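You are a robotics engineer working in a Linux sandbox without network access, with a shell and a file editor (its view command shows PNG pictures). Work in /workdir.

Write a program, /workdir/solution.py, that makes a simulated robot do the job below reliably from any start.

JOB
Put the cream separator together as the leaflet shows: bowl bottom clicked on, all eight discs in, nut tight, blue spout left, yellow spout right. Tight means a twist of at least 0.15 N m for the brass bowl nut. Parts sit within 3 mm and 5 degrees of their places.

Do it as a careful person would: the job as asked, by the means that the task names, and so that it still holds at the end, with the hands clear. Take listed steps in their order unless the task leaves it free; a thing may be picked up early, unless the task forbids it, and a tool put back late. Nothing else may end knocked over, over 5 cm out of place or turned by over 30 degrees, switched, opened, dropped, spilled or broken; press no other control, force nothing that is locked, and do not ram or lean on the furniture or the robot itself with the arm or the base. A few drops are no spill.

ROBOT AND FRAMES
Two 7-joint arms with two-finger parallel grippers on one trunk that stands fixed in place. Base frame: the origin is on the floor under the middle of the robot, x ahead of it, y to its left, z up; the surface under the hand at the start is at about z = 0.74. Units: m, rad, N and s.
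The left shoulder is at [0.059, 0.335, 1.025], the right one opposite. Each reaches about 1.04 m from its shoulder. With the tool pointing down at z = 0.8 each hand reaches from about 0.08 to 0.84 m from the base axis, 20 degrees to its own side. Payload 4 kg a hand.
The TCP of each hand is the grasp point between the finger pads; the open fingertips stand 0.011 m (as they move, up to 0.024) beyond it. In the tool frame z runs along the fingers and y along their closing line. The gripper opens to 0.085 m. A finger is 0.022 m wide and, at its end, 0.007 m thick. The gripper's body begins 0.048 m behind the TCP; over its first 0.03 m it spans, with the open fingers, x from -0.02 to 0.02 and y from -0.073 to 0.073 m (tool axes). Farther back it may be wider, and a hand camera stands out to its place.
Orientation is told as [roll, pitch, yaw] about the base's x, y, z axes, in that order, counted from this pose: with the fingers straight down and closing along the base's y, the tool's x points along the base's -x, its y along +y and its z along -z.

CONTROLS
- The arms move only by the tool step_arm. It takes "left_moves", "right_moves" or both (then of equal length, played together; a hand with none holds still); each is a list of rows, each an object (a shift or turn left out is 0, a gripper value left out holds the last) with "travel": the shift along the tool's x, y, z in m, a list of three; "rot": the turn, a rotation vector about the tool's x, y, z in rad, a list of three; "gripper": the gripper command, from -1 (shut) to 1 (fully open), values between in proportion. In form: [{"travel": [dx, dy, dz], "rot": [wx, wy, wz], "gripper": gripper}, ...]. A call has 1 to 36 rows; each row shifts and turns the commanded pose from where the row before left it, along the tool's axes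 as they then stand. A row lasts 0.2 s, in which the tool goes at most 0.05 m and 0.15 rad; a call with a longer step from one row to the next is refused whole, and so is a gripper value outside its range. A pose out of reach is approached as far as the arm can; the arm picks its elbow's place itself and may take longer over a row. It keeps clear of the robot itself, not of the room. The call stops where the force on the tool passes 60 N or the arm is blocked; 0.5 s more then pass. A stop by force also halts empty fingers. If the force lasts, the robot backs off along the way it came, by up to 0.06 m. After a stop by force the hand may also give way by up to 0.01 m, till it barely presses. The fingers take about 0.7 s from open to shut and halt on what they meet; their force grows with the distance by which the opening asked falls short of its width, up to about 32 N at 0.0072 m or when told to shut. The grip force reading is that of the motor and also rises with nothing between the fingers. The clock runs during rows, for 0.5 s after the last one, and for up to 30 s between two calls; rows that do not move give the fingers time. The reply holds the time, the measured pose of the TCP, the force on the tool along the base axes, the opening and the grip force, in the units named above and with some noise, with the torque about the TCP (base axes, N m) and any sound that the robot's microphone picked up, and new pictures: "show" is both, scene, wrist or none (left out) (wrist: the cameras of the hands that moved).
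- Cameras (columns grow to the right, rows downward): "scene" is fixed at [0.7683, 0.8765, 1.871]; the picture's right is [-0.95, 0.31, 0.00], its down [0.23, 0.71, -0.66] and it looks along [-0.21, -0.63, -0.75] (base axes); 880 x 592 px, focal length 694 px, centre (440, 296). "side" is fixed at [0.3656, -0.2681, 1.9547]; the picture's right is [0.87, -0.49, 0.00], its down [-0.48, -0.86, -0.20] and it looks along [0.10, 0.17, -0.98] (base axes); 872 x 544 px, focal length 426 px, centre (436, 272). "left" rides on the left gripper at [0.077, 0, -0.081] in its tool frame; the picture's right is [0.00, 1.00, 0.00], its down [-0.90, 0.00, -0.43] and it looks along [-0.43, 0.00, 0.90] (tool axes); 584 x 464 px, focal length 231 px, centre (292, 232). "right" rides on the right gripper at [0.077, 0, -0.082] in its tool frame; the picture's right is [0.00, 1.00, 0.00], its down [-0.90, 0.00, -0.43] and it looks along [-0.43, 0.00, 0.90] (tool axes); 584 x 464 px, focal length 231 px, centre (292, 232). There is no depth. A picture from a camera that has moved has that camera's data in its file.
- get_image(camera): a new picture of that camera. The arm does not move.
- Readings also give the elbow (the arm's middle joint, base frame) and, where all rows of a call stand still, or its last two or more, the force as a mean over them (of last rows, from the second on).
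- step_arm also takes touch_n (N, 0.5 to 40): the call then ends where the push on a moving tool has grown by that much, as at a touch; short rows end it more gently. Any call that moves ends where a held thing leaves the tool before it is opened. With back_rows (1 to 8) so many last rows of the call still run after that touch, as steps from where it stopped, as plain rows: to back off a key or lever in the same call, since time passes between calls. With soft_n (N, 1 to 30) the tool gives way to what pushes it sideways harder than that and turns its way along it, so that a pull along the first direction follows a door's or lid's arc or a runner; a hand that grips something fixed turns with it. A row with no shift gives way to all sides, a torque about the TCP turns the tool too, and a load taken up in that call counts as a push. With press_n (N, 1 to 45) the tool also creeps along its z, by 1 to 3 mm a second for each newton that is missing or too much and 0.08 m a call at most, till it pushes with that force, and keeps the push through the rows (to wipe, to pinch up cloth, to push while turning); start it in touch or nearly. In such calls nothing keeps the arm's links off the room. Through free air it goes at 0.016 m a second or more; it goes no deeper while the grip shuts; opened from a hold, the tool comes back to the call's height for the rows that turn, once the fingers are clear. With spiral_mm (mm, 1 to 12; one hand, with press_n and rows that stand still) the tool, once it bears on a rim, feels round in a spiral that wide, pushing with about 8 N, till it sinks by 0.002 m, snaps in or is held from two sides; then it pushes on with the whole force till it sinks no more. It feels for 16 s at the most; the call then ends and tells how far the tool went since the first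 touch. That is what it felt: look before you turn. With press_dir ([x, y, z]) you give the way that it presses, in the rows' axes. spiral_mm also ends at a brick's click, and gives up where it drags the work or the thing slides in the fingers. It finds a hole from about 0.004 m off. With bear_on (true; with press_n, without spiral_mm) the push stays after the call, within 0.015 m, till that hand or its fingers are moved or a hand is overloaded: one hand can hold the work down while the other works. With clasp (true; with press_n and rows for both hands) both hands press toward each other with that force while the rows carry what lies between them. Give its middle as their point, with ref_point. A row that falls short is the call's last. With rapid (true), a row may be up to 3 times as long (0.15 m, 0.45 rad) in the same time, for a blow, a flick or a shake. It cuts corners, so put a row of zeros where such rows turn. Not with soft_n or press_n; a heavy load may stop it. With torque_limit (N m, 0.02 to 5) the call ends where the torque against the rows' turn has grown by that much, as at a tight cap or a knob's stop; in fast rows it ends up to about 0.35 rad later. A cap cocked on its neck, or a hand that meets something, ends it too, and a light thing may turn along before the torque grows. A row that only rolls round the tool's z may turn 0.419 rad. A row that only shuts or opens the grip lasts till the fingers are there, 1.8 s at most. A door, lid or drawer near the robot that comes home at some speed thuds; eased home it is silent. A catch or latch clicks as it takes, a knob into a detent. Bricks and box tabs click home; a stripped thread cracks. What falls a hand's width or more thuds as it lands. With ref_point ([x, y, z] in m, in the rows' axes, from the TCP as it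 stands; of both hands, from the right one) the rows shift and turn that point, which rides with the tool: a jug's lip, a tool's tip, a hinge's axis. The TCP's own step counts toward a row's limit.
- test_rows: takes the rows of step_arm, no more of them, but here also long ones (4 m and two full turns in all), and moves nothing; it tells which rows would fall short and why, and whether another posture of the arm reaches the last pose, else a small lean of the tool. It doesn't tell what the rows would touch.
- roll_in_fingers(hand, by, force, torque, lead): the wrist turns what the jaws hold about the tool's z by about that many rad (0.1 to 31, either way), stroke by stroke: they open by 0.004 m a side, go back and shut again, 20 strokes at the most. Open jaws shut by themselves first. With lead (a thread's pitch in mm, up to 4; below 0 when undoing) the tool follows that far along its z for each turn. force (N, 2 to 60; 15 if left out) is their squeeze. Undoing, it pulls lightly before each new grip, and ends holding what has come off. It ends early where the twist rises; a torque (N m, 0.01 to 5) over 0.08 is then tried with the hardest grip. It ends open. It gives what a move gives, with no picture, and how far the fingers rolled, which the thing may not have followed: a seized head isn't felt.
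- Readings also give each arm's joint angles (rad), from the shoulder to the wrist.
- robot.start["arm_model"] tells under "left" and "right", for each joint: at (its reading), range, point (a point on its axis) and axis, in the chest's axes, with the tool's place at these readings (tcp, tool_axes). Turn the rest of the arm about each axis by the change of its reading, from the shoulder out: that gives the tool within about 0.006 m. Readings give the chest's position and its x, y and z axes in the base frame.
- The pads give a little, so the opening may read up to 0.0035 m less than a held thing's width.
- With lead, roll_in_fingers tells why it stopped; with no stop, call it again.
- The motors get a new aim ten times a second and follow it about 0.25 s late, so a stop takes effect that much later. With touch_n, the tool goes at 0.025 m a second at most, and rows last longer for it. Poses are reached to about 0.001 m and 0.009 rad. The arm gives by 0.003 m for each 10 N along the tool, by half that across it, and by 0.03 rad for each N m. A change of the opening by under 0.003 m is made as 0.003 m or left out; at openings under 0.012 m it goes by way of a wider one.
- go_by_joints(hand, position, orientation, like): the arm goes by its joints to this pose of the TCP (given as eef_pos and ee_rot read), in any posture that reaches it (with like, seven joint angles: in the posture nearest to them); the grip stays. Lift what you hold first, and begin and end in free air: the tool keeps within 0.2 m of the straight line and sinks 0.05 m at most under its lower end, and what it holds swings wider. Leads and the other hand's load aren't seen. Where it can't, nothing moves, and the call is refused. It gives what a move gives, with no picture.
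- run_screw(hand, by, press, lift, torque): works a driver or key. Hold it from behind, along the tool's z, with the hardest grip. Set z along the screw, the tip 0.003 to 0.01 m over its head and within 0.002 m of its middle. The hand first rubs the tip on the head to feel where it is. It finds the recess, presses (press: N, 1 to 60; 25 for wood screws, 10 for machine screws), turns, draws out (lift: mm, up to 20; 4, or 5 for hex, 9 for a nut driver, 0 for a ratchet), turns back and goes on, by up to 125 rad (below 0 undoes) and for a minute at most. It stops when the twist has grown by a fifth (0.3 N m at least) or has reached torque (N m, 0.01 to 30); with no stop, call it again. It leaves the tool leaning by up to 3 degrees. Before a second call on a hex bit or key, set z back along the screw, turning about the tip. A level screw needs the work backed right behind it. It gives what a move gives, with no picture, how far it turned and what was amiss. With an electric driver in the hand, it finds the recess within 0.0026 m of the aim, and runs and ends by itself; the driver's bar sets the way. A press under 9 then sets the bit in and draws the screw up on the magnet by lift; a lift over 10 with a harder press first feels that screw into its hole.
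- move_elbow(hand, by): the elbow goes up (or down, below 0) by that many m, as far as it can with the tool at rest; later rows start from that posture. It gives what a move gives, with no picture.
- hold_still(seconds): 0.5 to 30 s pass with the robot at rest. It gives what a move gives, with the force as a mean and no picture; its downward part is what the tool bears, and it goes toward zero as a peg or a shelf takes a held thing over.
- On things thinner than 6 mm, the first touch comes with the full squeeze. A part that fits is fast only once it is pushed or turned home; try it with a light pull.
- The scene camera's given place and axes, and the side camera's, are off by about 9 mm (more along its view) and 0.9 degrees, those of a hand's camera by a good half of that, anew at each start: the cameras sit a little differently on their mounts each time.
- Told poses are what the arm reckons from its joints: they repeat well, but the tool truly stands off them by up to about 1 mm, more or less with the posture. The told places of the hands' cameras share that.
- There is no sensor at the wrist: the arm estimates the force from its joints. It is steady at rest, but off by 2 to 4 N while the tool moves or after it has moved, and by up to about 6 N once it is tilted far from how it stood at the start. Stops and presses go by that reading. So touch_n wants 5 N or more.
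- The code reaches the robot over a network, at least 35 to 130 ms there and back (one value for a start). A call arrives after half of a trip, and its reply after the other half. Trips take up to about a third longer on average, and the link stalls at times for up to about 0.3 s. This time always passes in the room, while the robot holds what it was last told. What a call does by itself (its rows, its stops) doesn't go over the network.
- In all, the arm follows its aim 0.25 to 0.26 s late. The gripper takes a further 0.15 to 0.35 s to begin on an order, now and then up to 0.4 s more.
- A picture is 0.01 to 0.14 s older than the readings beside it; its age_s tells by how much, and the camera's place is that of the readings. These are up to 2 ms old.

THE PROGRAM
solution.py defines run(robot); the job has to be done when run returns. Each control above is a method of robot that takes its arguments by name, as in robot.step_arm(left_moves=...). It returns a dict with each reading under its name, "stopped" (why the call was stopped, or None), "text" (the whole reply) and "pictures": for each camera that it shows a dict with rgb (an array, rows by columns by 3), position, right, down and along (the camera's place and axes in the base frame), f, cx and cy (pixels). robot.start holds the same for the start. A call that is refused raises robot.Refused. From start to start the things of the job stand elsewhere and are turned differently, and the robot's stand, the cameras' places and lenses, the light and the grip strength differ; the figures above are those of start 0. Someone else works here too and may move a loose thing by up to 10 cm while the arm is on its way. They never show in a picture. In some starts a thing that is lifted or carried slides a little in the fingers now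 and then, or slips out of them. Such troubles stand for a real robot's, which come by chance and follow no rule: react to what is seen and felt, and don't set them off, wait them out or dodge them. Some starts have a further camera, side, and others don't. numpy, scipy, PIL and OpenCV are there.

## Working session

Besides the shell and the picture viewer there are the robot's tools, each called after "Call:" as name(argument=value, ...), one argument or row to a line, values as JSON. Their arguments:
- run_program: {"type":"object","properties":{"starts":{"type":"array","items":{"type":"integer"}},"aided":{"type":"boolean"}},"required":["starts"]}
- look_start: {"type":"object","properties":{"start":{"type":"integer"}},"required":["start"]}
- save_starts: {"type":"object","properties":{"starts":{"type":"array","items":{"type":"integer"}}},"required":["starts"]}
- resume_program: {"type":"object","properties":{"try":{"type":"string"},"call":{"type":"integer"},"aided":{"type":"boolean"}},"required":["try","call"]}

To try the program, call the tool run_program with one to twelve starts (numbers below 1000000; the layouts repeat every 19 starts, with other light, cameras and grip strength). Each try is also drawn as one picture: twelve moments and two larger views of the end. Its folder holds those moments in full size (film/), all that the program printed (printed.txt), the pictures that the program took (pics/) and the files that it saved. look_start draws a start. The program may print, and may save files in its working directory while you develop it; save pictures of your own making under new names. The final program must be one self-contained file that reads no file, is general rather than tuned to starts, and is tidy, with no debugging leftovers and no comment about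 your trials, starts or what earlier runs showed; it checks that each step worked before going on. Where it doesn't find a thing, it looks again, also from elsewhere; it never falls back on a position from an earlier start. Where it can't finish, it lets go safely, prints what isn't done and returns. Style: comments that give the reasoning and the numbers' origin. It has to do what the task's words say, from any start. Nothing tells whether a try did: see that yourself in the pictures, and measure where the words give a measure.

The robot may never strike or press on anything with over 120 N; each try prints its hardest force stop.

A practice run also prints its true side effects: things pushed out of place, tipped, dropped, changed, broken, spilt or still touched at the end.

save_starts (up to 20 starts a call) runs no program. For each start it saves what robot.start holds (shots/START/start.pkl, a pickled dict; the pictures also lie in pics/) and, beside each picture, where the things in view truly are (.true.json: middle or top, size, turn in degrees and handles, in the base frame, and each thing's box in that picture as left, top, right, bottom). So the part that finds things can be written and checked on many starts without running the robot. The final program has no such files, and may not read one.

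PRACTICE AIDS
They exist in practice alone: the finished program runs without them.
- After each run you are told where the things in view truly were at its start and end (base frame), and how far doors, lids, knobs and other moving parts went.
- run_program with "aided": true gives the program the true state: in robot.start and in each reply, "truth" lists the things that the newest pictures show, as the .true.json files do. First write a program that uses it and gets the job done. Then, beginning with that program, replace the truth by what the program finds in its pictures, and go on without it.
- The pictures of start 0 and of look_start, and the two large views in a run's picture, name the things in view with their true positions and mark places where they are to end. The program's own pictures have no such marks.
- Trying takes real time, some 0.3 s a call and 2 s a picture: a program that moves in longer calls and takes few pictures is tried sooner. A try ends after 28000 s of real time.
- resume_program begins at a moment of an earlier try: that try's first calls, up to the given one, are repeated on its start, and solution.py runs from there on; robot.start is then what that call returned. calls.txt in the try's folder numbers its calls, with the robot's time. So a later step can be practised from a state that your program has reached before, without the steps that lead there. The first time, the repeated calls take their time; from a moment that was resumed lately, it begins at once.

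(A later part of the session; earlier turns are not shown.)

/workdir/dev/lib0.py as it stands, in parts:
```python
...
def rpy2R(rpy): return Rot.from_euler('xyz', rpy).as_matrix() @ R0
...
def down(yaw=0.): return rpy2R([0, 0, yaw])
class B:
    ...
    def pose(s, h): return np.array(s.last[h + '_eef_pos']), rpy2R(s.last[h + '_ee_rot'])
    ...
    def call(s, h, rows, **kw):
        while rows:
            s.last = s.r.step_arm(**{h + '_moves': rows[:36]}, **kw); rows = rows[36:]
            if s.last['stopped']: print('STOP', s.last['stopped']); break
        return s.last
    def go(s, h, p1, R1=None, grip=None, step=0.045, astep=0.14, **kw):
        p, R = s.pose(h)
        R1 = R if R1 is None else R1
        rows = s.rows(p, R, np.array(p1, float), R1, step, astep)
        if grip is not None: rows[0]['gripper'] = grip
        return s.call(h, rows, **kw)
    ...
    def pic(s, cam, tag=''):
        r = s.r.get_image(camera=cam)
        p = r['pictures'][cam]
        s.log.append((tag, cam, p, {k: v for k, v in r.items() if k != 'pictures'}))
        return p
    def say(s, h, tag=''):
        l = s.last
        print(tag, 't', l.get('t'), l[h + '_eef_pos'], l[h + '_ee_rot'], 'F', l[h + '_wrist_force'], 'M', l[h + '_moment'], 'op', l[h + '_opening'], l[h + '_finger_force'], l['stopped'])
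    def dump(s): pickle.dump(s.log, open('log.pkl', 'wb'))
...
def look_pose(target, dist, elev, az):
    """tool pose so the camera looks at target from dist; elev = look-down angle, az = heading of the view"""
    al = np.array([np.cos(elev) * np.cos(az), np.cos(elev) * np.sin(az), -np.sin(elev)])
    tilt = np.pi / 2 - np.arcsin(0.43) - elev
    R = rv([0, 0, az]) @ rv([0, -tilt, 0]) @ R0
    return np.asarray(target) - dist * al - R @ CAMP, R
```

View /workdir/pics/a.png

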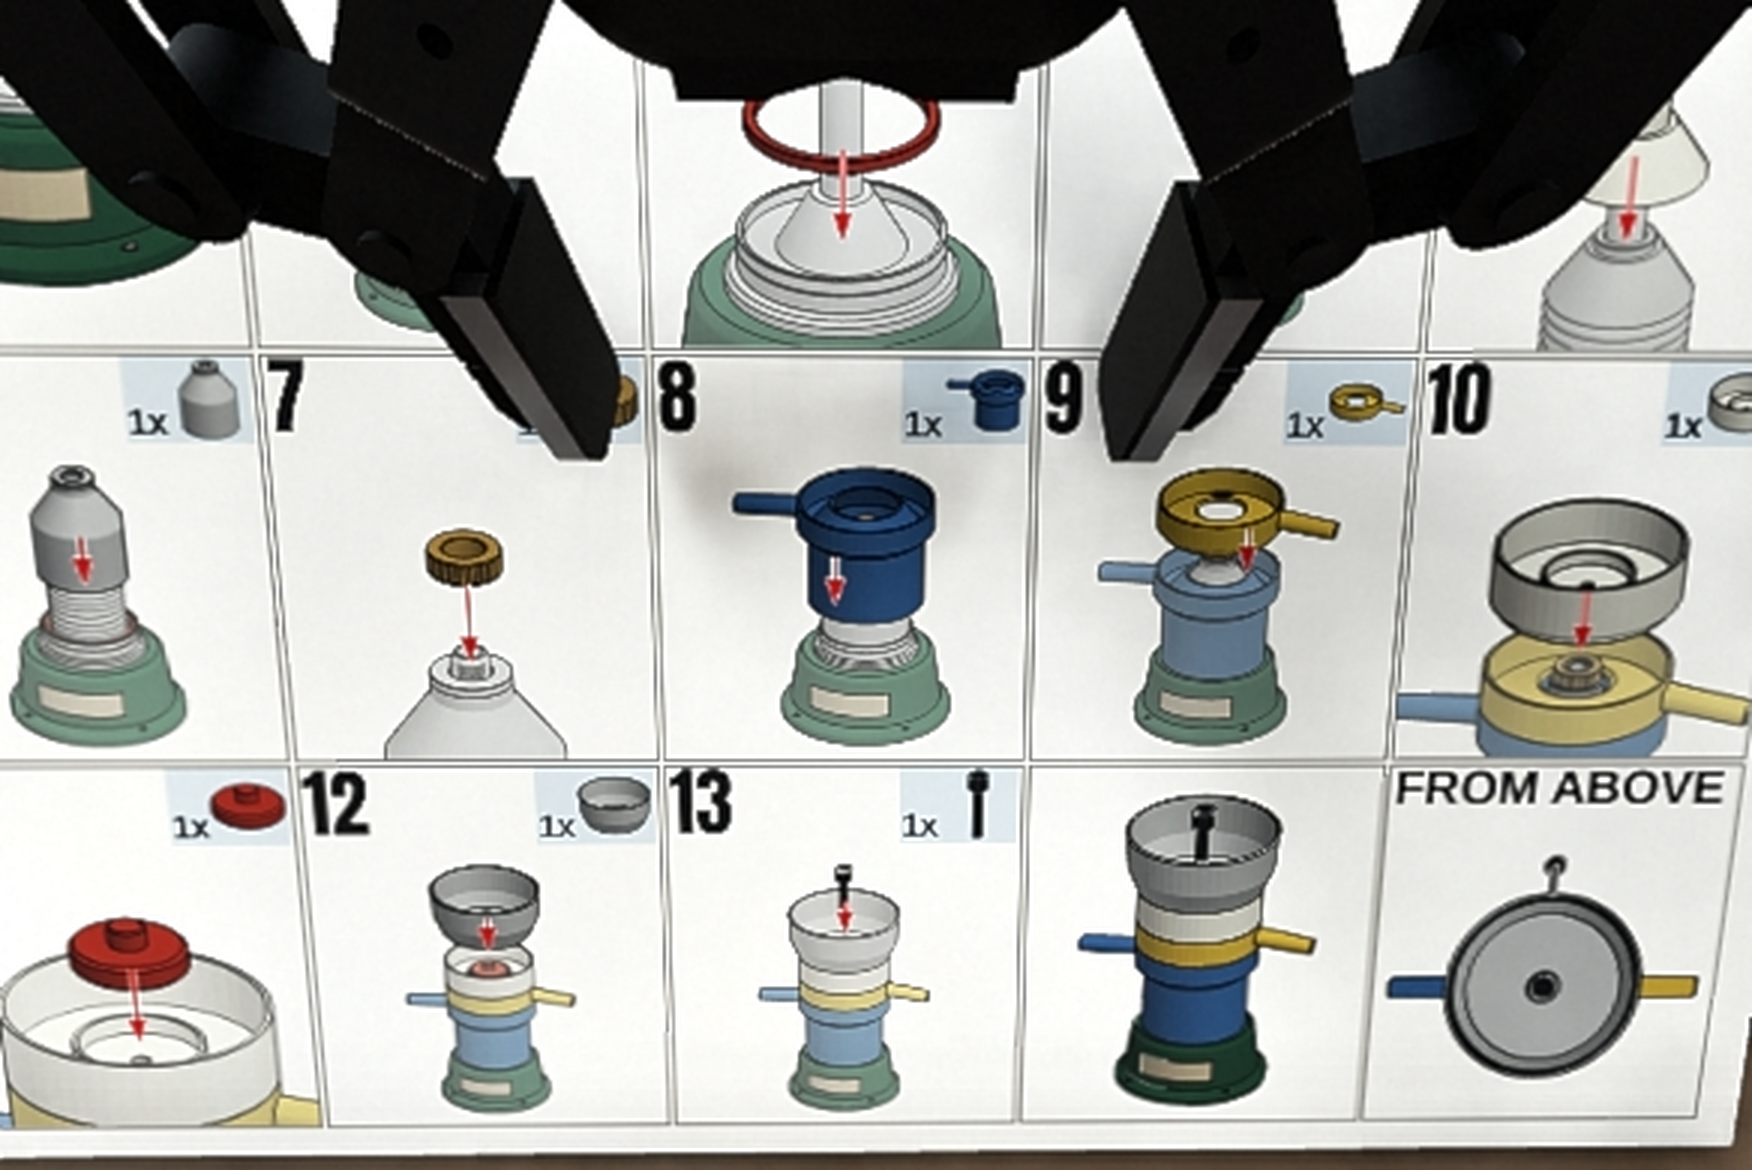

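```bash
cd /workdir; python3 -c "
from PIL import Image
W=Image.new('RGB',(584*2,464*2))
for i,s in enumerate((6,7)):
  for j,c in enumerate(('right','left')):
    W.paste(Image.open(f'shots/{s}/pics/000_{c}.png'),(j*584,i*464))
W.save('pics/a.png')
import pickle
for s in range(19):
    d=pickle.load(open(f'shots/{s}/start.pkl','rb'))
    print(s,d['left_eef_pos'],d['left_ee_rot'],d['right_eef_pos'],d['right_ee_rot'],list(d['pictures']),d['pictures']['left']['f'],d['pictures']['left']['rgb'].shape,d['left_joint angles'],d['right_joint angles'],d['chest position'])
"
```

```text
0 [0.497, 0.2191, 1.0245] [0.002, 0.001, 0.002] [0.5025, -0.2075, 1.0318] [0.0, 0.0, -0.002] ['scene', 'right', 'left', 'side'] 231.4 (464, 584, 3) [-0.133, 0.421, -0.569, 1.468, 0.229, 1.323, 2.686] [-0.351, 0.583, -1.07, 1.414, 0.508, 1.44, 2.428] [-0.0, -0.0002, 1.0248]
1 [0.4883, 0.2388, 1.0481] [0.0, 0.0, -0.002] [0.4771, -0.2606, 1.0744] [0.0, 0.0, -0.002] ['scene', 'right', 'left', 'side'] 231.4 (464, 584, 3) [-0.058, 0.344, -0.379, 1.461, 0.127, 1.361, 2.815] [-0.613, 0.604, -1.388, 1.424, 0.593, 1.588, 2.416] [-0.0001, -0.0001, 1.0248]
2 [0.4181, 0.1918, 1.1203] [0.002, 0.0, 0.0] [0.4436, -0.1217, 1.0758] [0.0, 0.0, -0.002] ['scene', 'right', 'left', 'side'] 231.4 (464, 584, 3) [-0.147, 0.22, -0.661, 1.419, 0.136, 1.548, 2.635] [0.112, 0.354, -0.564, 1.386, 0.188, 1.456, 2.471] [0.0002, -0.0002, 1.0247]
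3 [0.471, 0.4135, 1.1136] [0.0, 0.0, -0.002] [0.3733, -0.042, 1.1168] [0.002, 0.0, -0.002] ['scene', 'right', 'left', 'side'] 231.4 (464, 584, 3) [0.405, 0.307, 0.871, 1.37, -0.232, 1.571, -2.698] [0.763, 0.267, 0.033, 1.318, -0.01, 1.557, 2.41] [-0.0001, 0.0002, 1.0249]
4 [0.4504, 0.3045, 1.0879] [0.002, -0.004, 0.0] [0.3733, -0.047, 1.0572] [0.0, 0.0, 0.0] ['scene', 'right', 'left', 'side'] 231.4 (464, 584, 3) [-0.813, 0.527, -1.44, 1.487, 0.525, 1.578, 2.538] [0.6, 0.283, -0.178, 1.494, 0.051, 1.368, 2.36] [0.0001, 0.0001, 1.0248]
5 [0.4721, 0.2684, 1.0595] [0.0, 0.001, 0.0] [0.4381, -0.1396, 1.0727] [0.0, 0.0, 0.0] ['scene', 'right', 'left', 'side'] 231.4 (464, 584, 3) [-0.154, 0.29, -0.405, 1.497, 0.115, 1.379, 2.883] [-0.002, 0.34, -0.668, 1.436, 0.209, 1.436, 2.477] [0.0, 0.0, 1.0247]
6 [0.4527, 0.4538, 1.1167] [0.002, 0.0, -0.002] [0.375, -0.0299, 1.0764] [0.0, 0.0, 0.0] ['scene', 'right', 'left', 'side'] 231.4 (464, 584, 3) [0.391, 0.309, 0.995, 1.388, -0.257, 1.581, -2.56] [0.702, 0.3, -0.08, 1.403, 0.024, 1.44, 2.36] [0.0, 0.0, 1.0248]
7 [0.465, 0.4132, 1.0872] [0.0, 0.0, 0.0] [0.3752, -0.0221, 1.1069] [0.0, -0.002, 0.002] ['scene', 'right', 'left', 'side'] 231.4 (464, 584, 3) [0.175, 0.251, 0.508, 1.459, -0.122, 1.463, -2.808] [0.754, 0.305, -0.026, 1.297, 0.009, 1.538, 2.367] [0.0, 0.0, 1.0249]
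8 [0.4963, 0.2226, 1.0398] [0.0, -0.005, 0.0] [0.446, -0.1134, 1.0864] [0.0, 0.0, -0.002] ['scene', 'right', 'left', 'side'] 231.4 (464, 584, 3) [-0.424, 0.574, -1.138, 1.433, 0.524, 1.454, 2.435] [0.206, 0.349, -0.45, 1.339, 0.15, 1.487, 2.496] [0.0001, 0.0001, 1.0249]
9 [0.5002, 0.3791, 1.0384] [0.0, 0.0, 0.0] [0.4542, -0.0728, 1.0929] [0.0, 0.0, -0.002] ['scene', 'right', 'left', 'side'] 231.4 (464, 584, 3) [-0.857, 0.759, -1.484, 1.45, 0.754, 1.599, 2.574] [0.394, 0.4, -0.293, 1.223, 0.113, 1.534, 2.471] [-0.0001, 0.0001, 1.0247]
10 [0.4018, 0.5002, 1.1066] [0.0, 0.001, 0.002] [0.3762, -0.0051, 1.1202] [0.0, 0.0, 0.0] ['scene', 'right', 'left', 'side'] 231.4 (464, 584, 3) [-0.075, 0.166, 0.48, 1.496, -0.077, 1.501, -2.59] [0.805, 0.337, 0.014, 1.21, -0.005, 1.595, 2.349] [-0.0001, 0.0, 1.0249]
11 [0.5182, 0.4014, 1.0391] [0.0, 0.0, 0.0] [0.3737, -0.0448, 1.0583] [0.0, 0.0, -0.002] ['scene', 'right', 'left', 'side'] 231.4 (464, 584, 3) [0.405, 0.468, 0.895, 1.426, -0.365, 1.419, -2.649] [0.597, 0.288, -0.187, 1.484, 0.054, 1.375, 2.353] [-0.0002, 0.0001, 1.0247]
12 [0.4941, 0.2275, 1.0349] [0.0, 0.0, 0.0] [0.4419, -0.1264, 1.0393] [0.001, 0.0, 0.0] ['scene', 'right', 'left', 'side'] 231.4 (464, 584, 3) [-0.211, 0.419, -0.665, 1.459, 0.262, 1.353, 2.672] [0.01, 0.389, -0.695, 1.492, 0.25, 1.351, 2.419] [-0.0, -0.0002, 1.0248]
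13 [0.4717, 0.2695, 1.0855] [0.002, 0.0, 0.002] [0.3744, -0.0327, 1.113] [0.002, 0.0, -0.002] ['scene', 'right', 'left', 'side'] 231.4 (464, 584, 3) [-0.363, 0.326, -0.717, 1.422, 0.215, 1.471, 2.789] [0.735, 0.286, -0.028, 1.304, 0.007, 1.552, 2.379] [0.0, -0.0001, 1.0249]
14 [0.4251, 0.1751, 1.1041] [0.0, 0.0, -0.002] [0.5159, -0.1715, 1.0266] [0.0, 0.0, 0.0] ['scene', 'right', 'left', 'side'] 231.4 (464, 584, 3) [0.054, 0.229, -0.447, 1.436, 0.098, 1.499, 2.644] [-0.091, 0.529, -0.717, 1.346, 0.344, 1.391, 2.522] [-0.0003, -0.0002, 1.0246]
15 [0.4641, 0.2829, 1.0763] [0.0, -0.002, 0.0] [0.5376, -0.0817, 1.0226] [0.0, -0.002, -0.002] ['scene', 'right', 'left', 'side'] 231.4 (464, 584, 3) [2.334, -0.67, 1.51, 1.524, 0.672, 1.644, 2.36] [0.227, 0.62, -0.494, 1.138, 0.281, 1.447, 2.466] [-0.0001, -0.0001, 1.0248]
16 [0.3912, 0.2419, 1.1215] [0.0, 0.002, -0.004] [0.3726, -0.0532, 1.0429] [0.0, -0.003, 0.0] ['scene', 'right', 'left', 'side'] 231.4 (464, 584, 3) [0.072, 0.077, -0.201, 1.539, 0.014, 1.529, 2.871] [0.576, 0.279, -0.197, 1.546, 0.059, 1.319, 2.361] [-0.0, -0.0, 1.0247]
17 [0.4798, 0.4043, 1.0478] [0.0, -0.002, -0.002] [0.3739, -0.0405, 1.0937] [0.0, 0.0, 0.0] ['scene', 'right', 'left', 'side'] 231.4 (464, 584, 3) [0.545, 0.405, 1.066, 1.536, -0.358, 1.41, -2.595] [0.728, 0.274, -0.019, 1.382, 0.005, 1.485, 2.395] [-0.0001, -0.0, 1.0246]
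18 [0.4989, 0.4535, 1.0536] [0.0, -0.002, 0.0] [0.4465, -0.1088, 1.1132] [0.0, 0.002, 0.0] ['scene', 'right', 'left', 'side'] 231.4 (464, 584, 3) [0.363, 0.473, 1.028, 1.421, -0.403, 1.47, -2.487] [0.264, 0.344, -0.387, 1.25, 0.127, 1.573, 2.513] [0.0002, 0.0, 1.0249]
```

View /workdir/pics/a.png

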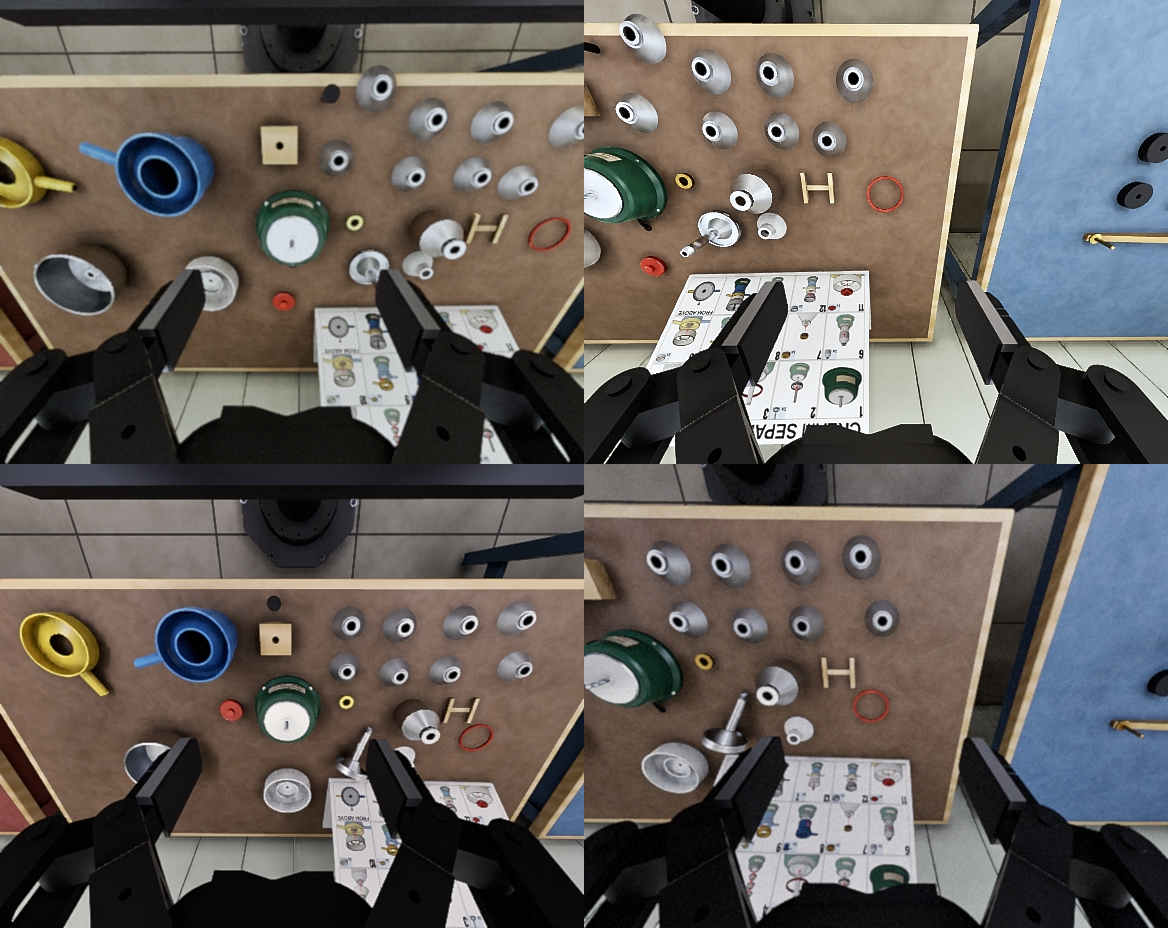

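```bash
cd /workdir; cat > dev/t1.py <<'EOF'
import pickle,numpy as np
from scipy.spatial.transform import Rotation as Rot
s=pickle.load(open('shots/6/start.pkl','rb'))
def ray(p,u,v): 
    d=p['along']+p['right']*(u-p['cx'])/p['f']+p['down']*(v-p['cy'])/p['f']; return p['position'],d/np.linalg.norm(d)
def bp(p,u,v,z):
    o,d=ray(p,u,v); return o+d*(z-o[2])/d[2]
R=s['pictures']['right'];L=s['pictures']['left']
print('base',bp(R,293,242,.8),'nut',bp(R,354,222,.75),'plug',bp(R,331,93,.81),'bottom',bp(R,368,266,.75),bp(L,718-584,229,.75),'block',bp(R,279,145,.77))
# zero configuration of the arm
for st in (0,6):
  s=pickle.load(open(f'shots/{st}/start.pkl','rb'))
  for h in ('left','right'):
    m=s['arm_model'][h]; P=np.array(m['point']);A=np.array(m['axis']);T=np.eye(3);t=np.zeros(3)
    print(h)
    for i in range(7):
        print((T@P[i]+t).round(4),(T@A[i]).round(3))
        r=Rot.from_rotvec(A[i]/np.linalg.norm(A[i])*-m['at'][i]).as_matrix()
        t=t+T@(P[i]-r@P[i]);T=T@r
    print((T@m['tcp']+t).round(4),(T@np.array(m['tool_axes']).T).round(3).tolist())
EOF
python3 dev/t1.py
```

```text
base [ 0.48832238 -0.0289123   0.8       ] nut [0.47165494 0.08766597 0.75      ] plug [0.26521294 0.01975758 0.81      ] bottom [0.57181073 0.12855594 0.75      ] [0.58161798 0.1172108  0.75      ] block [ 0.33175984 -0.05109343  0.77      ]
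left
[ 0.06    0.33   -0.1284] [ 0.  0. -1.]
[0.06   0.3353 0.    ] [0. 1. 0.]
[0.06   0.3417 0.2104] [ 0. -0.  1.]
[0.06   0.3354 0.4208] [ 0.  1. -0.]
[0.06   0.329  0.6293] [ 0. -0.  1.]
[0.0599 0.3288 0.7352] [-0.  1.  0.]
[0.0599 0.3287 0.9027] [ 0. -0.  1.]
[0.0599 0.3287 1.0447] [[-1.0, 0.0, 0.0], [-0.0, -1.0, -0.0], [-0.0, -0.0, 1.0]]
right
[ 0.06   -0.33   -0.1284] [0. 0. 1.]
[ 0.06   -0.3353  0.    ] [0. 1. 0.]
[ 0.06   -0.3417  0.2104] [-0.  0. -1.]
[ 0.06   -0.3354  0.4207] [0. 1. 0.]
[ 0.06   -0.3291  0.6291] [-0.  0. -1.]
[ 0.06   -0.3289  0.735 ] [0. 1. 0.]
[ 0.06   -0.3287  0.9024] [-0.  0. -1.]
[ 0.0599 -0.3288  1.0445] [[-1.0, 0.0, 0.0], [-0.0, -1.0, -0.0], [0.0, -0.0, 1.0]]
left
[ 0.06    0.33   -0.1284] [ 0.  0. -1.]
[ 0.0599  0.3354 -0.    ] [0. 1. 0.]
[0.0599 0.3418 0.2104] [0. 0. 1.]
[0.06   0.3353 0.4208] [ 0.  1. -0.]
[0.06   0.329  0.6292] [0. 0. 1.]
[0.06   0.3288 0.7351] [ 0.  1. -0.]
[0.06   0.3286 0.9026] [-0.  0.  1.]
[0.06   0.3286 1.0446] [[-1.0, -0.0, -0.0], [0.0, -1.0, 0.0], [-0.0, 0.0, 1.0]]
right
[ 0.06   -0.33   -0.1284] [0. 0. 1.]
[ 0.06   -0.3354  0.    ] [-0.  1.  0.]
[ 0.06   -0.3418  0.2104] [-0.  0. -1.]
[ 0.06   -0.3353  0.4208] [ 0.  1. -0.]
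[ 0.06   -0.329   0.6292] [-0. -0. -1.]
[ 0.06   -0.3288  0.7351] [ 0.  1. -0.]
[ 0.06   -0.3286  0.9025] [-0. -0. -1.]
[ 0.06   -0.3286  1.0446] [[-1.0, -0.0, 0.0], [0.0, -1.0, 0.0], [0.0, 0.0, 1.0]]
```

```bash
cd /workdir; cat dev/lib0.py > solution.py; cat >> solution.py <<'EOF'
def run(robot):
    b = B(robot)
    def views(h, name, t, lst):
        for dist, elev, az in lst:
            p, R = look_pose(t, dist, np.radians(elev), np.radians(az))
            q, _ = b.pose(h)
            b.go(h, [p[0], p[1], max(p[2], q[2]) + 0.02], R)
            b.go(h, p, R)
            b.call(h, [{}])
            b.say(h, name + str(p.round(4)))
            b.pic(h, name)
    views('right', 'base', [0.488, -0.029, 0.81], [(0.25, 64, 0), (0.13, 64, 0), (0.12, 30, 0), (0.12, 30, -80), (0.15, 88, -80)])
    views('right', 'float', [0.674, -0.05, 0.755], [(0.13, 64, -20)])
    views('right', 'chamber', [0.613, -0.207, 0.77], [(0.14, 64, 0), (0.15, 40, -40)])
    views('right', 'tank', [0.587, -0.447, 0.78], [(0.16, 64, 0), (0.17, 35, -40)])
    views('right', 'yellow', [0.388, -0.5, 0.76], [(0.14, 64, -30), (0.15, 40, -100)])
    views('right', 'blue', [0.365, -0.243, 0.81], [(0.16, 64, -30), (0.16, 35, -150)])
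    b.go('right', [0.4, -0.35, 1.05], down(-1.5))
    views('left', 'ring', [0.507, 0.478, 0.745], [(0.13, 64, 0)])
    views('left', 'disc', [0.314, 0.424, 0.76], [(0.13, 64, 0), (0.13, 35, -90), (0.15, 88, -90)])
    views('left', 'hood', [0.493, 0.235, 0.81], [(0.14, 64, -90), (0.15, 30, -90)])
    views('left', 'bottom', [0.577, 0.122, 0.82], [(0.16, 64, -60), (0.16, 35, -10), (0.16, 35, -70)])
    views('left', 'nut', [0.472, 0.088, 0.75], [(0.15, 64, -10)])
    views('left', 'plug', [0.265, 0.02, 0.8], [(0.15, 50, -130)])
    print(b.last['text'])
    b.dump()
EOF
```

```text
(no output)
```

Call:
run_program(
  starts=[6],
  aided=true,
)

```text
start 6: the program ran to its end; ended at 102 s after 101 calls; force stops 0; side effects: none; picture: runs/003_start6/film.png
truly, at the start (base frame, m): red rubber ring middle [0.507, 0.478, 0.742], turned -77.0 degrees; separator disc middle [0.259, 0.1, 0.753], turned 23.0 degrees; separator disc middle [0.301, 0.19, 0.753], turned -87.0 degrees; separator disc middle [0.307, 0.293, 0.753], turned -96.0 degrees; separator disc middle [0.314, 0.424, 0.753], turned 82.0 degrees; separator disc middle [0.361, 0.046, 0.753], turned -90.0 degrees; separator disc middle [0.389, 0.179, 0.753], turned -113.0 degrees; separator disc middle [0.39, 0.29, 0.753], turned -90.0 degrees; separator disc middle [0.405, 0.374, 0.753], turned -90.0 degrees; white top disc middle [0.577, 0.236, 0.758], turned -86.0 degrees; separator bowl hood middle [0.493, 0.235, 0.784], turned -90.0 degrees; blue skim spout middle [0.365, -0.243, 0.786], turned 70.0 degrees; yellow cream spout middle [0.388, -0.5, 0.756], turned 76.0 degrees; white float chamber middle [0.613, -0.207, 0.76], turned 116.0 degrees; red float middle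 [0.674, -0.05, 0.75], turned 120.0 degrees; steel milk tank middle [0.587, -0.447, 0.773], turned 57.0 degrees
truly, at the end (base frame, m): red rubber ring middle [0.507, 0.478, 0.742], turned -77.0 degrees; separator disc middle [0.259, 0.1, 0.753], turned 23.0 degrees; separator disc middle [0.301, 0.19, 0.753], turned -87.0 degrees; separator disc middle [0.307, 0.293, 0.753], turned -96.0 degrees; separator disc middle [0.314, 0.424, 0.753], turned 82.0 degrees; separator disc middle [0.361, 0.046, 0.753], turned -90.0 degrees; separator disc middle [0.389, 0.179, 0.753], turned -113.0 degrees; separator disc middle [0.39, 0.29, 0.753], turned -90.0 degrees; separator disc middle [0.405, 0.374, 0.753], turned -90.0 degrees; white top disc middle [0.577, 0.236, 0.758], turned -86.0 degrees; separator bowl hood middle [0.493, 0.235, 0.784], turned -90.0 degrees; blue skim spout middle [0.365, -0.243, 0.786], turned 70.0 degrees; yellow cream spout middle [0.388, -0.5, 0.756], turned 76.0 degrees; white float chamber middle [0.613, -0.207, 0.76], turned 116.0 degrees; red float middle [0.674, -0.05, 0.75], turned 120.0 degrees; steel milk tank middle [0.587, -0.447, 0.773], turned 57.0 degrees
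52, -2.62] F [1.3, -0.4, -1.8] M [0.02, 0.27, 0.03] op 0.0852 0.1 None
ring[0.5278 0.478  0.7816] t 61.3 [0.5299, 0.4778, 0.7816] [-0.002, -0.014, -0.002] F [-1.5, 1.3, 0.1] M [-0.05, -0.05, 0.09] op 0.0852 0.2 None
disc[0.3348 0.424  0.7966] t 64.6 [0.3348, 0.4244, 0.7968] [0.004, -0.003, 0.006] F [-1.9, 1.3, -0.1] M [-0.11, -0.41, 0.11] op 0.0852 0.0 None
disc[0.314  0.4236 0.802 ] t 69.2 [0.3133, 0.4233, 0.8024] [-0.005, -0.516, -1.562] F [-0.1, 1.2, 2.0] M [0.11, -0.08, -0.02] op 0.0852 0.1 None
disc[0.314  0.3909 0.8049] t 73.1 [0.3132, 0.3913, 0.8042] [0.0, 0.409, -1.571] F [0.9, 1.5, -0.3] M [-0.03, -0.03, 0.04] op 0.0852 0.0 None
hood[0.493  0.2186 0.8556] t 76.6 [0.4933, 0.2196, 0.8564] [0.0, -0.012, -1.571] F [-0.8, -0.8, 0.9] M [0.34, -0.09, -0.13] op 0.0852 0.0 None
hood[0.493  0.2556 0.8619] t 79.7 [0.4925, 0.2546, 0.8614] [-0.002, -0.599, -1.573] F [0.4, -0.3, 0.8] M [0.23, -0.03, -0.06] op 0.0852 0.0 None
bottom[0.5808 0.1154 0.8835] t 84.7 [0.5802, 0.1145, 0.8833] [-0.002, -0.009, -1.047] F [0.3, 0.6, 0.1] M [-0.05, -0.18, -0.21] op 0.0852 0.0 None
bottom[0.5532 0.1262 0.8793] t 88.6 [0.5535, 0.1264, 0.879] [0.002, -0.517, -0.172] F [0.2, 0.9, 1.5] M [-0.15, 0.14, -0.15] op 0.0852 0.1 None
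bottom[0.5687 0.1447 0.8793] t 92.3 [0.5693, 0.1448, 0.8793] [-0.007, -0.52, -1.215] F [0.4, 0.7, 0.0] M [-0.03, 0.01, -0.22] op 0.0852 0.0 None
nut[0.4838 0.0859 0.8045] t 96.9 [0.4833, 0.0852, 0.8042] [0.002, -0.01, -0.173] F [-1.6, 0.8, 1.6] M [-0.04, -0.2, -0.09] op 0.0852 0.1 None
plug[0.266  0.0212 0.8558] t 102.2 [0.2661, 0.0218, 0.8552] [-0.004, -0.256, -2.267] F [-0.5, 0.9, 2.2] M [0.07, -0.19, -0.23] op 0.0852 0.3 None
t: 102.2
left_eef_pos: [0.2661, 0.0218, 0.8552]
left_ee_rot: [-0.004, -0.256, -2.267]
left_wrist_force: [-0.5, 0.9, 2.2]
left_mean force: [-0.47, 0.94, 2.21]
left_moment: [0.07, -0.19, -0.23]
left_opening: 0.0852
left_finger_force: 0.3
left_joint angles: [1.471, 0.583, 1.0, 2.114, -0.929, 0.99, -0.766]
left_elbow: [0.092, 0.096, 1.3729]
right_eef_pos: [0.3999, -0.3497, 1.0502]
right_ee_rot: [0.005, -0.003, -1.496]
right_wrist_force: [0.6, 1.0, -0.1]
right_mean force: [0.59, 0.9, -0.05]
right_moment: [-0.15, 0.06, 0.02]
right_opening: 0.0852
right_finger_force: 0.1
right_joint angles: [-0.578, 0.12, -0.581, 1.74, 0.072, 1.297, 1.628]
right_elbow: [0.0962, -0.361, 1.4429]
left joints allow a turn about the tool's z of: [5.934, -2.618]
chest position: [0.0, 0.0, 1.0248]
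chest axes: [[1.0, 0.0, 0.0], [0.0, 1.0, 0.0], [0.0, 0.0, 1.0]]
```

```bash
cd /workdir; head -14 runs/003_start6/printed.txt | cut -c1-150; cat > dev/mont.py <<'EOF'
import sys,pickle,numpy as np,cv2
def mont(ims,cols=3,out='pics/a.png'):
    h=max(i.shape[0] for i in ims);w=max(i.shape[1] for i in ims)
    rows=(len(ims)+cols-1)//cols
    W=np.zeros((rows*h,cols*w,3),np.uint8)
    for k,i in enumerate(ims): W[k//cols*h:k//cols*h+i.shape[0],k%cols*w:k%cols*w+i.shape[1]]=i
    cv2.imwrite('/workdir/'+out,W[...,::-1])
def lab(im,t):
    im=np.ascontiguousarray(im).copy(); cv2.putText(im,t,(4,16),0,.55,(0,0,0),3);cv2.putText(im,t,(4,16),0,.55,(255,255,0),1); return im
if __name__=='__main__':
    L=pickle.load(open(sys.argv[1]+'/log.pkl','rb'))
    idx=eval(sys.argv[2]); crop=eval(sys.argv[3]) if len(sys.argv)>3 else (0,0,584,464); sc=float(sys.argv[4]) if len(sys.argv)>4 else 1
    mont([lab(cv2.resize(L[i][2]['rgb'][crop[1]:crop[3],crop[0]:crop[2]],None,fx=sc,fy=sc,interpolation=cv2.INTER_CUBIC),f'{i} {L[i][0]}') for i in idx if i<len(L)],int(sys.argv[5]) if len(sys.argv)>5 else 3)
EOF
python3 dev/mont.py runs/003_start6 "range(1,13)" "(142,90,442,350)" 1.5 4; cp pics/a.png pics/b.png; python3 dev/mont.py runs/003_start6 "range(13,25)" "(162,120,422,340)" 1.8 4
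```

```text
base[ 0.4562 -0.029   0.9544] t 3.1 [0.4564, -0.0285, 0.955] [0.004, -0.012, 0.0] F [0.4, 1.5, -0.3] M [-0.16, 0.03, 0.03] op 0.0852 0.1 None
base[ 0.5088 -0.029   0.8466] t 6.3 [0.5088, -0.0286, 0.8471] [0.003, -0.014, 0.0] F [0.1, 0.4, -1.2] M [-0.04, 0.1, -0.02] op 0.0852 0.0 None
base[ 0.4934 -0.029   0.8469] t 9.8 [0.4927, -0.0288, 0.8468] [-0.007, -0.602, 0.002] F [-0.2, 1.2, -0.7] M [-0.04, 0.09, -0.11] op 0.0852 0.0 None
base[ 0.4889 -0.0343  0.8469] t 14.0 [0.489, -0.034, 0.8466] [0.002, -0.602, -1.393] F [-0.8, 0.1, -0.7] M [0.1, -0.27, 0.06] op 0.0852 0.1 None
base[ 0.4938 -0.0616  0.8549] t 17.8 [0.4935, -0.0622, 0.8548] [-0.007, 0.41, -1.396] F [0.7, 0.8, -0.9] M [-0.06, 0.06, 0.07] op 0.0852 0.1 None
float[ 0.6935 -0.0571  0.7916] t 21.9 [0.6931, -0.0573, 0.7912] [0.002, -0.007, -0.351] F [0.7, 0.9, -0.9] M [-0.1, 0.03, 0.17] op 0.0852 0.0 None
chamber[ 0.6294 -0.207   0.8156] t 26.4 [0.6295, -0.2078, 0.8151] [-0.004, -0.016, 0.003] F [1.5, 1.0, -0.1] M [0.07, 0.32, 0.08] op 0.0852 0.0 None
chamber[ 0.6044 -0.1998  0.8247] t 29.9 [0.6048, -0.199, 0.8251] [0.0, -0.431, -0.698] F [-0.2, 0.4, 0.0] M [0.18, -0.14, 0.04] op 0.0852 0.1 None
tank[ 0.5946 -0.447   0.8435] t 33.5 [0.5944, -0.4458, 0.8431] [0.0, -0.005, -0.002] F [0.5, 0.5, -0.8] M [-0.11, 0.03, 0.15] op 0.0852 0.1 None
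tank[ 0.5622 -0.4262  0.845 ] t 37.3 [0.5626, -0.4267, 0.8445] [-0.007, -0.515, -0.698] F [0.1, 1.4, -1.7] M [-0.03, -0.11, -0.05] op 0.0852 0.1 None
yellow[ 0.4022 -0.5082  0.8056] t 41.1 [0.4021, -0.5079, 0.8052] [-0.005, -0.007, -0.523] F [0.9, 0.3, 0.1] M [0.08, 0.12, 0.23] op 0.0852 0.0 None
yellow[ 0.3899 -0.4889  0.8147] t 45.3 [0.3895, -0.4892, 0.8145] [-0.005, -0.424, -1.735] F [0.3, 1.0, 0.0] M [0.0, -0.18, 0.01] op 0.0852 0.1 None
blue[ 0.3716 -0.2468  0.8735] t 49.5 [0.3714, -0.2476, 0.8738] [-0.004, -0.007, -0.524] F [0.1, 0.9, 0.5] M [-0.15, 0.08, 0.21] op 0.0852 0.0 None
blue[ 0.3859 -0.2309  0.8693] t 54.9 [0.3856, -0.2308, 0.8692] [-0.002, -0.52, -2.62] F [1.3, -0.4, -1.8] M [0.02, 0.27, 0.03] op 0.0852 0.1 None
```

View /workdir/pics/b.png

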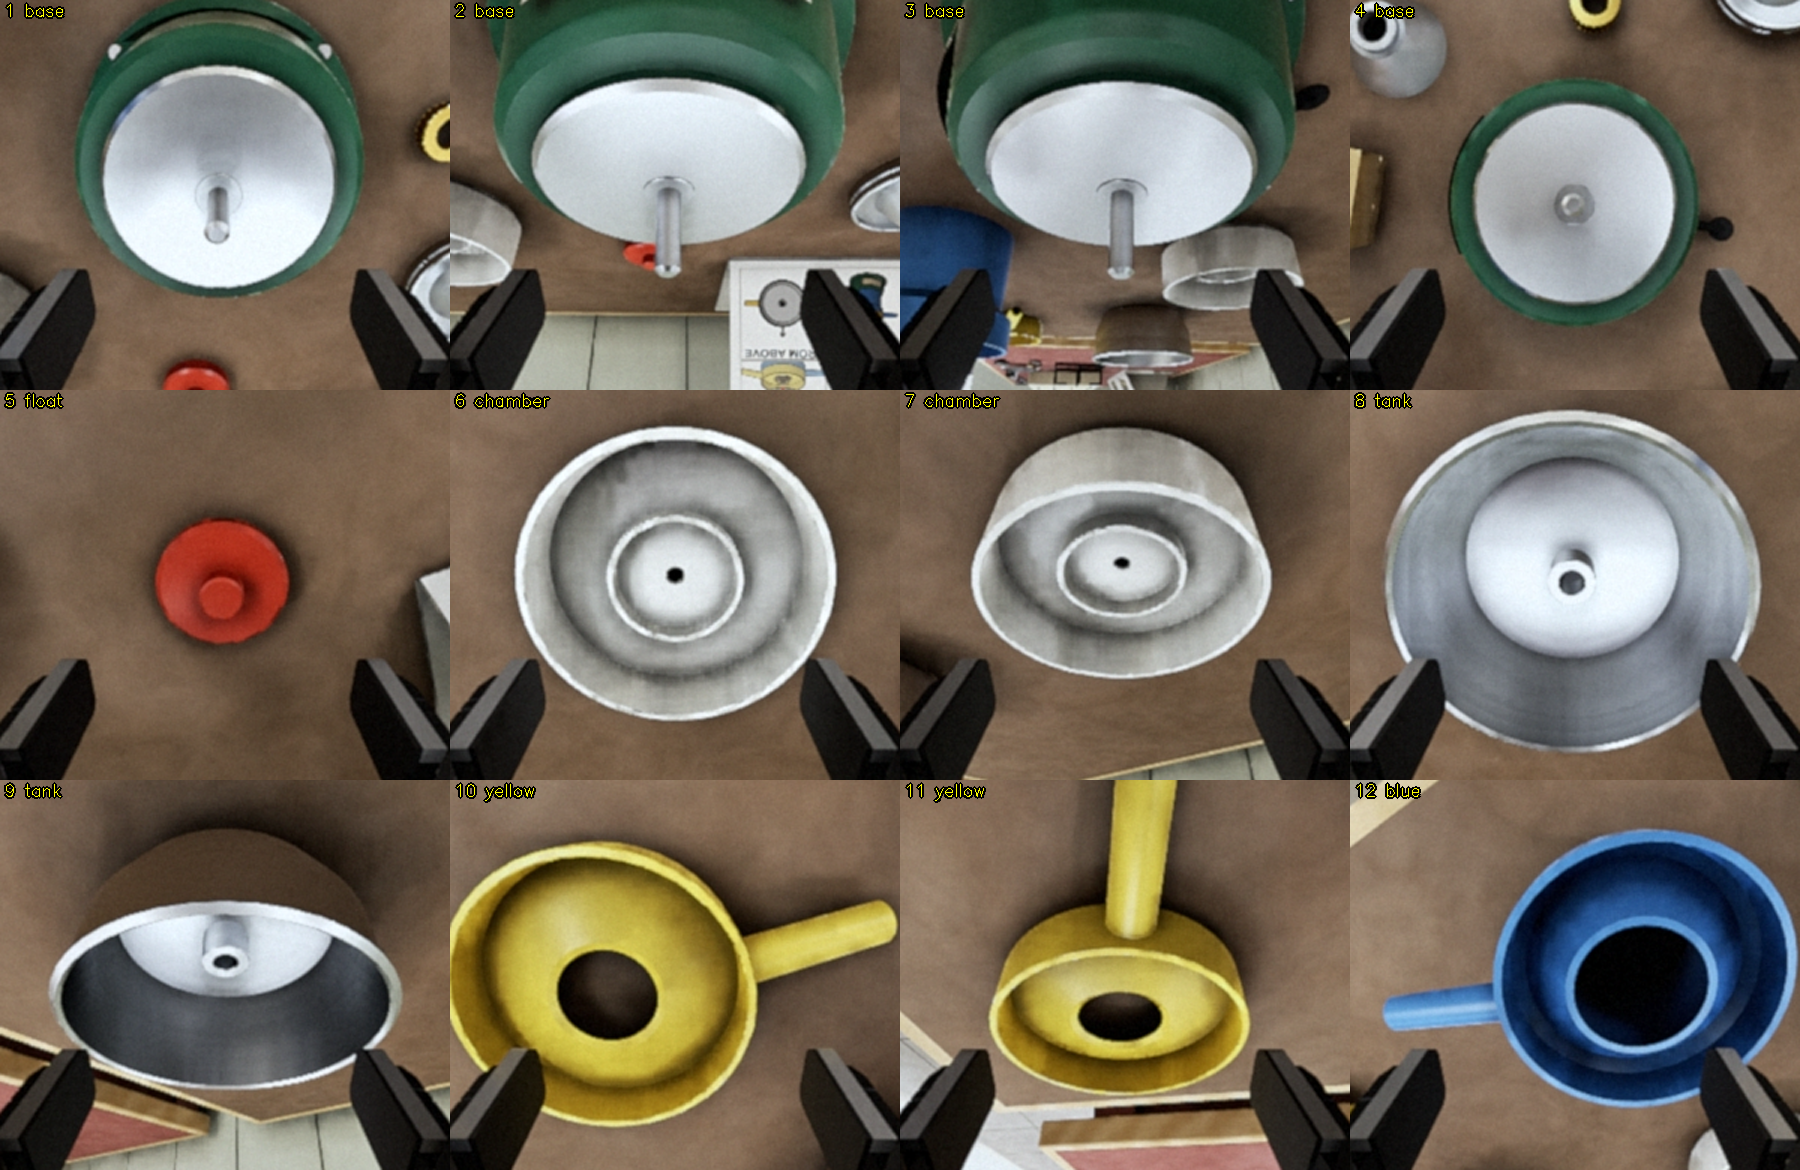

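View /workdir/pics/a.png

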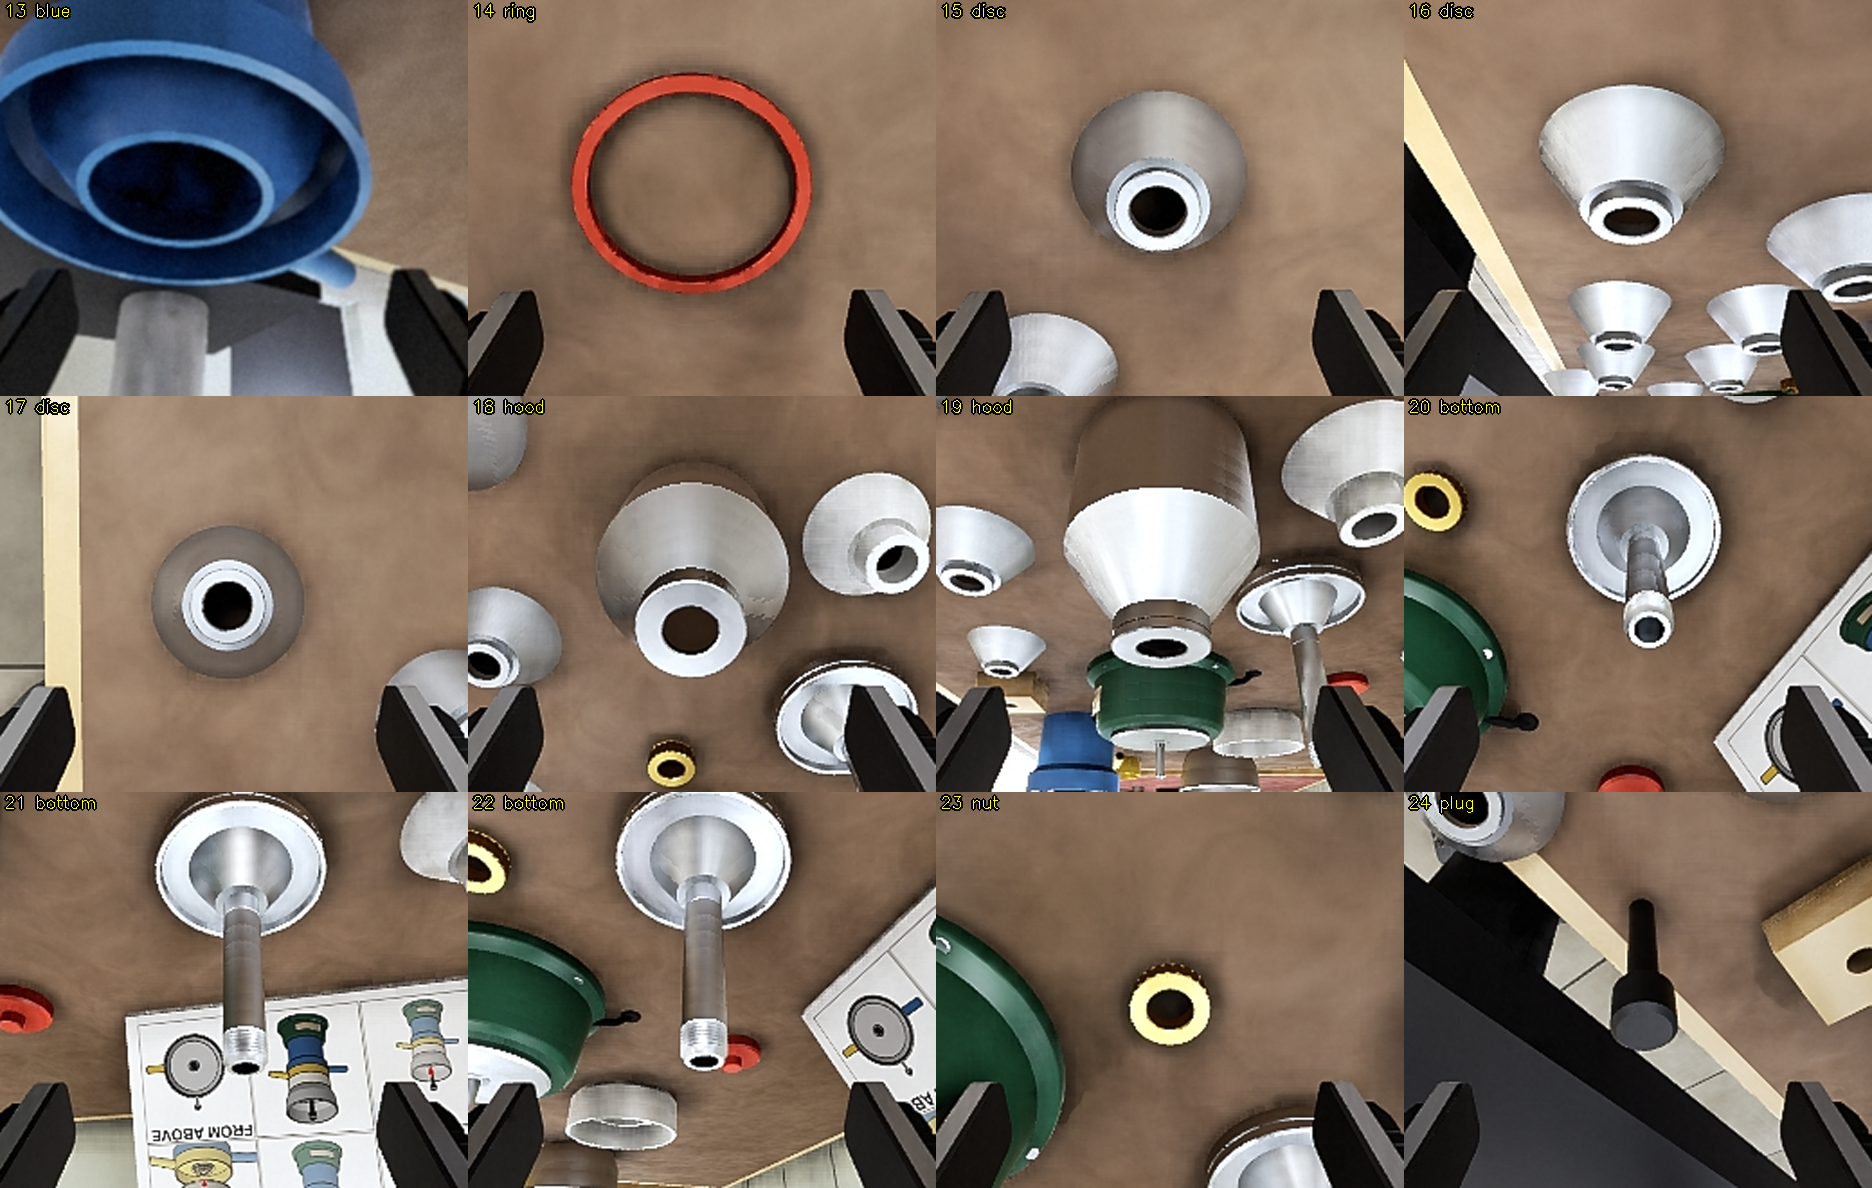

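```bash
cd /workdir; cat > dev/t2.py <<'EOF'
import sys; sys.path.insert(0,'dev')
from lib0 import *
L=pickle.load(open('runs/003_start6/log.pkl','rb'))
for h in ('left','right'):
    X=[]
    for tag,cam,p,r in L:
        if cam!=h: continue
        R=rpy2R(r[h+'_ee_rot']); C=np.c_[p['right'],p['down'],p['along']]
        X.append(np.r_[R.T@(p['position']-r[h+'_eef_pos']),Rot.from_matrix(R.T@C).as_rotvec(),(R.T@C)[:,2]])
    X=np.array(X);print(h,X.mean(0).round(5),X.std(0).round(5))
    X=[]
    for s in range(19):
        r=pickle.load(open(f'shots/{s}/start.pkl','rb'));p=r['pictures'][h]
        R=rpy2R(r[h+'_ee_rot']); C=np.c_[p['right'],p['down'],p['along']]
        X.append(np.r_[R.T@(p['position']-r[h+'_eef_pos']),Rot.from_matrix(R.T@C).as_rotvec(),(R.T@C)[:,2]])
    X=np.array(X);print(h,X.mean(0).round(5),X.std(0).round(5))
print({k:v for k,v in L[0][3].items() if k not in('truth','text')})
print(L[0][3]['truth'])
EOF
python3 dev/t2.py | cut -c1-1500
```

```text
Traceback (most recent call last):
  File "/workdir/dev/t2.py", line 8, in <module>
    R=rpy2R(r[h+'_ee_rot']); C=np.c_[p['right'],p['down'],p['along']]
            ~^^^^^^^^^^^^^
KeyError: 'left_ee_rot'
```

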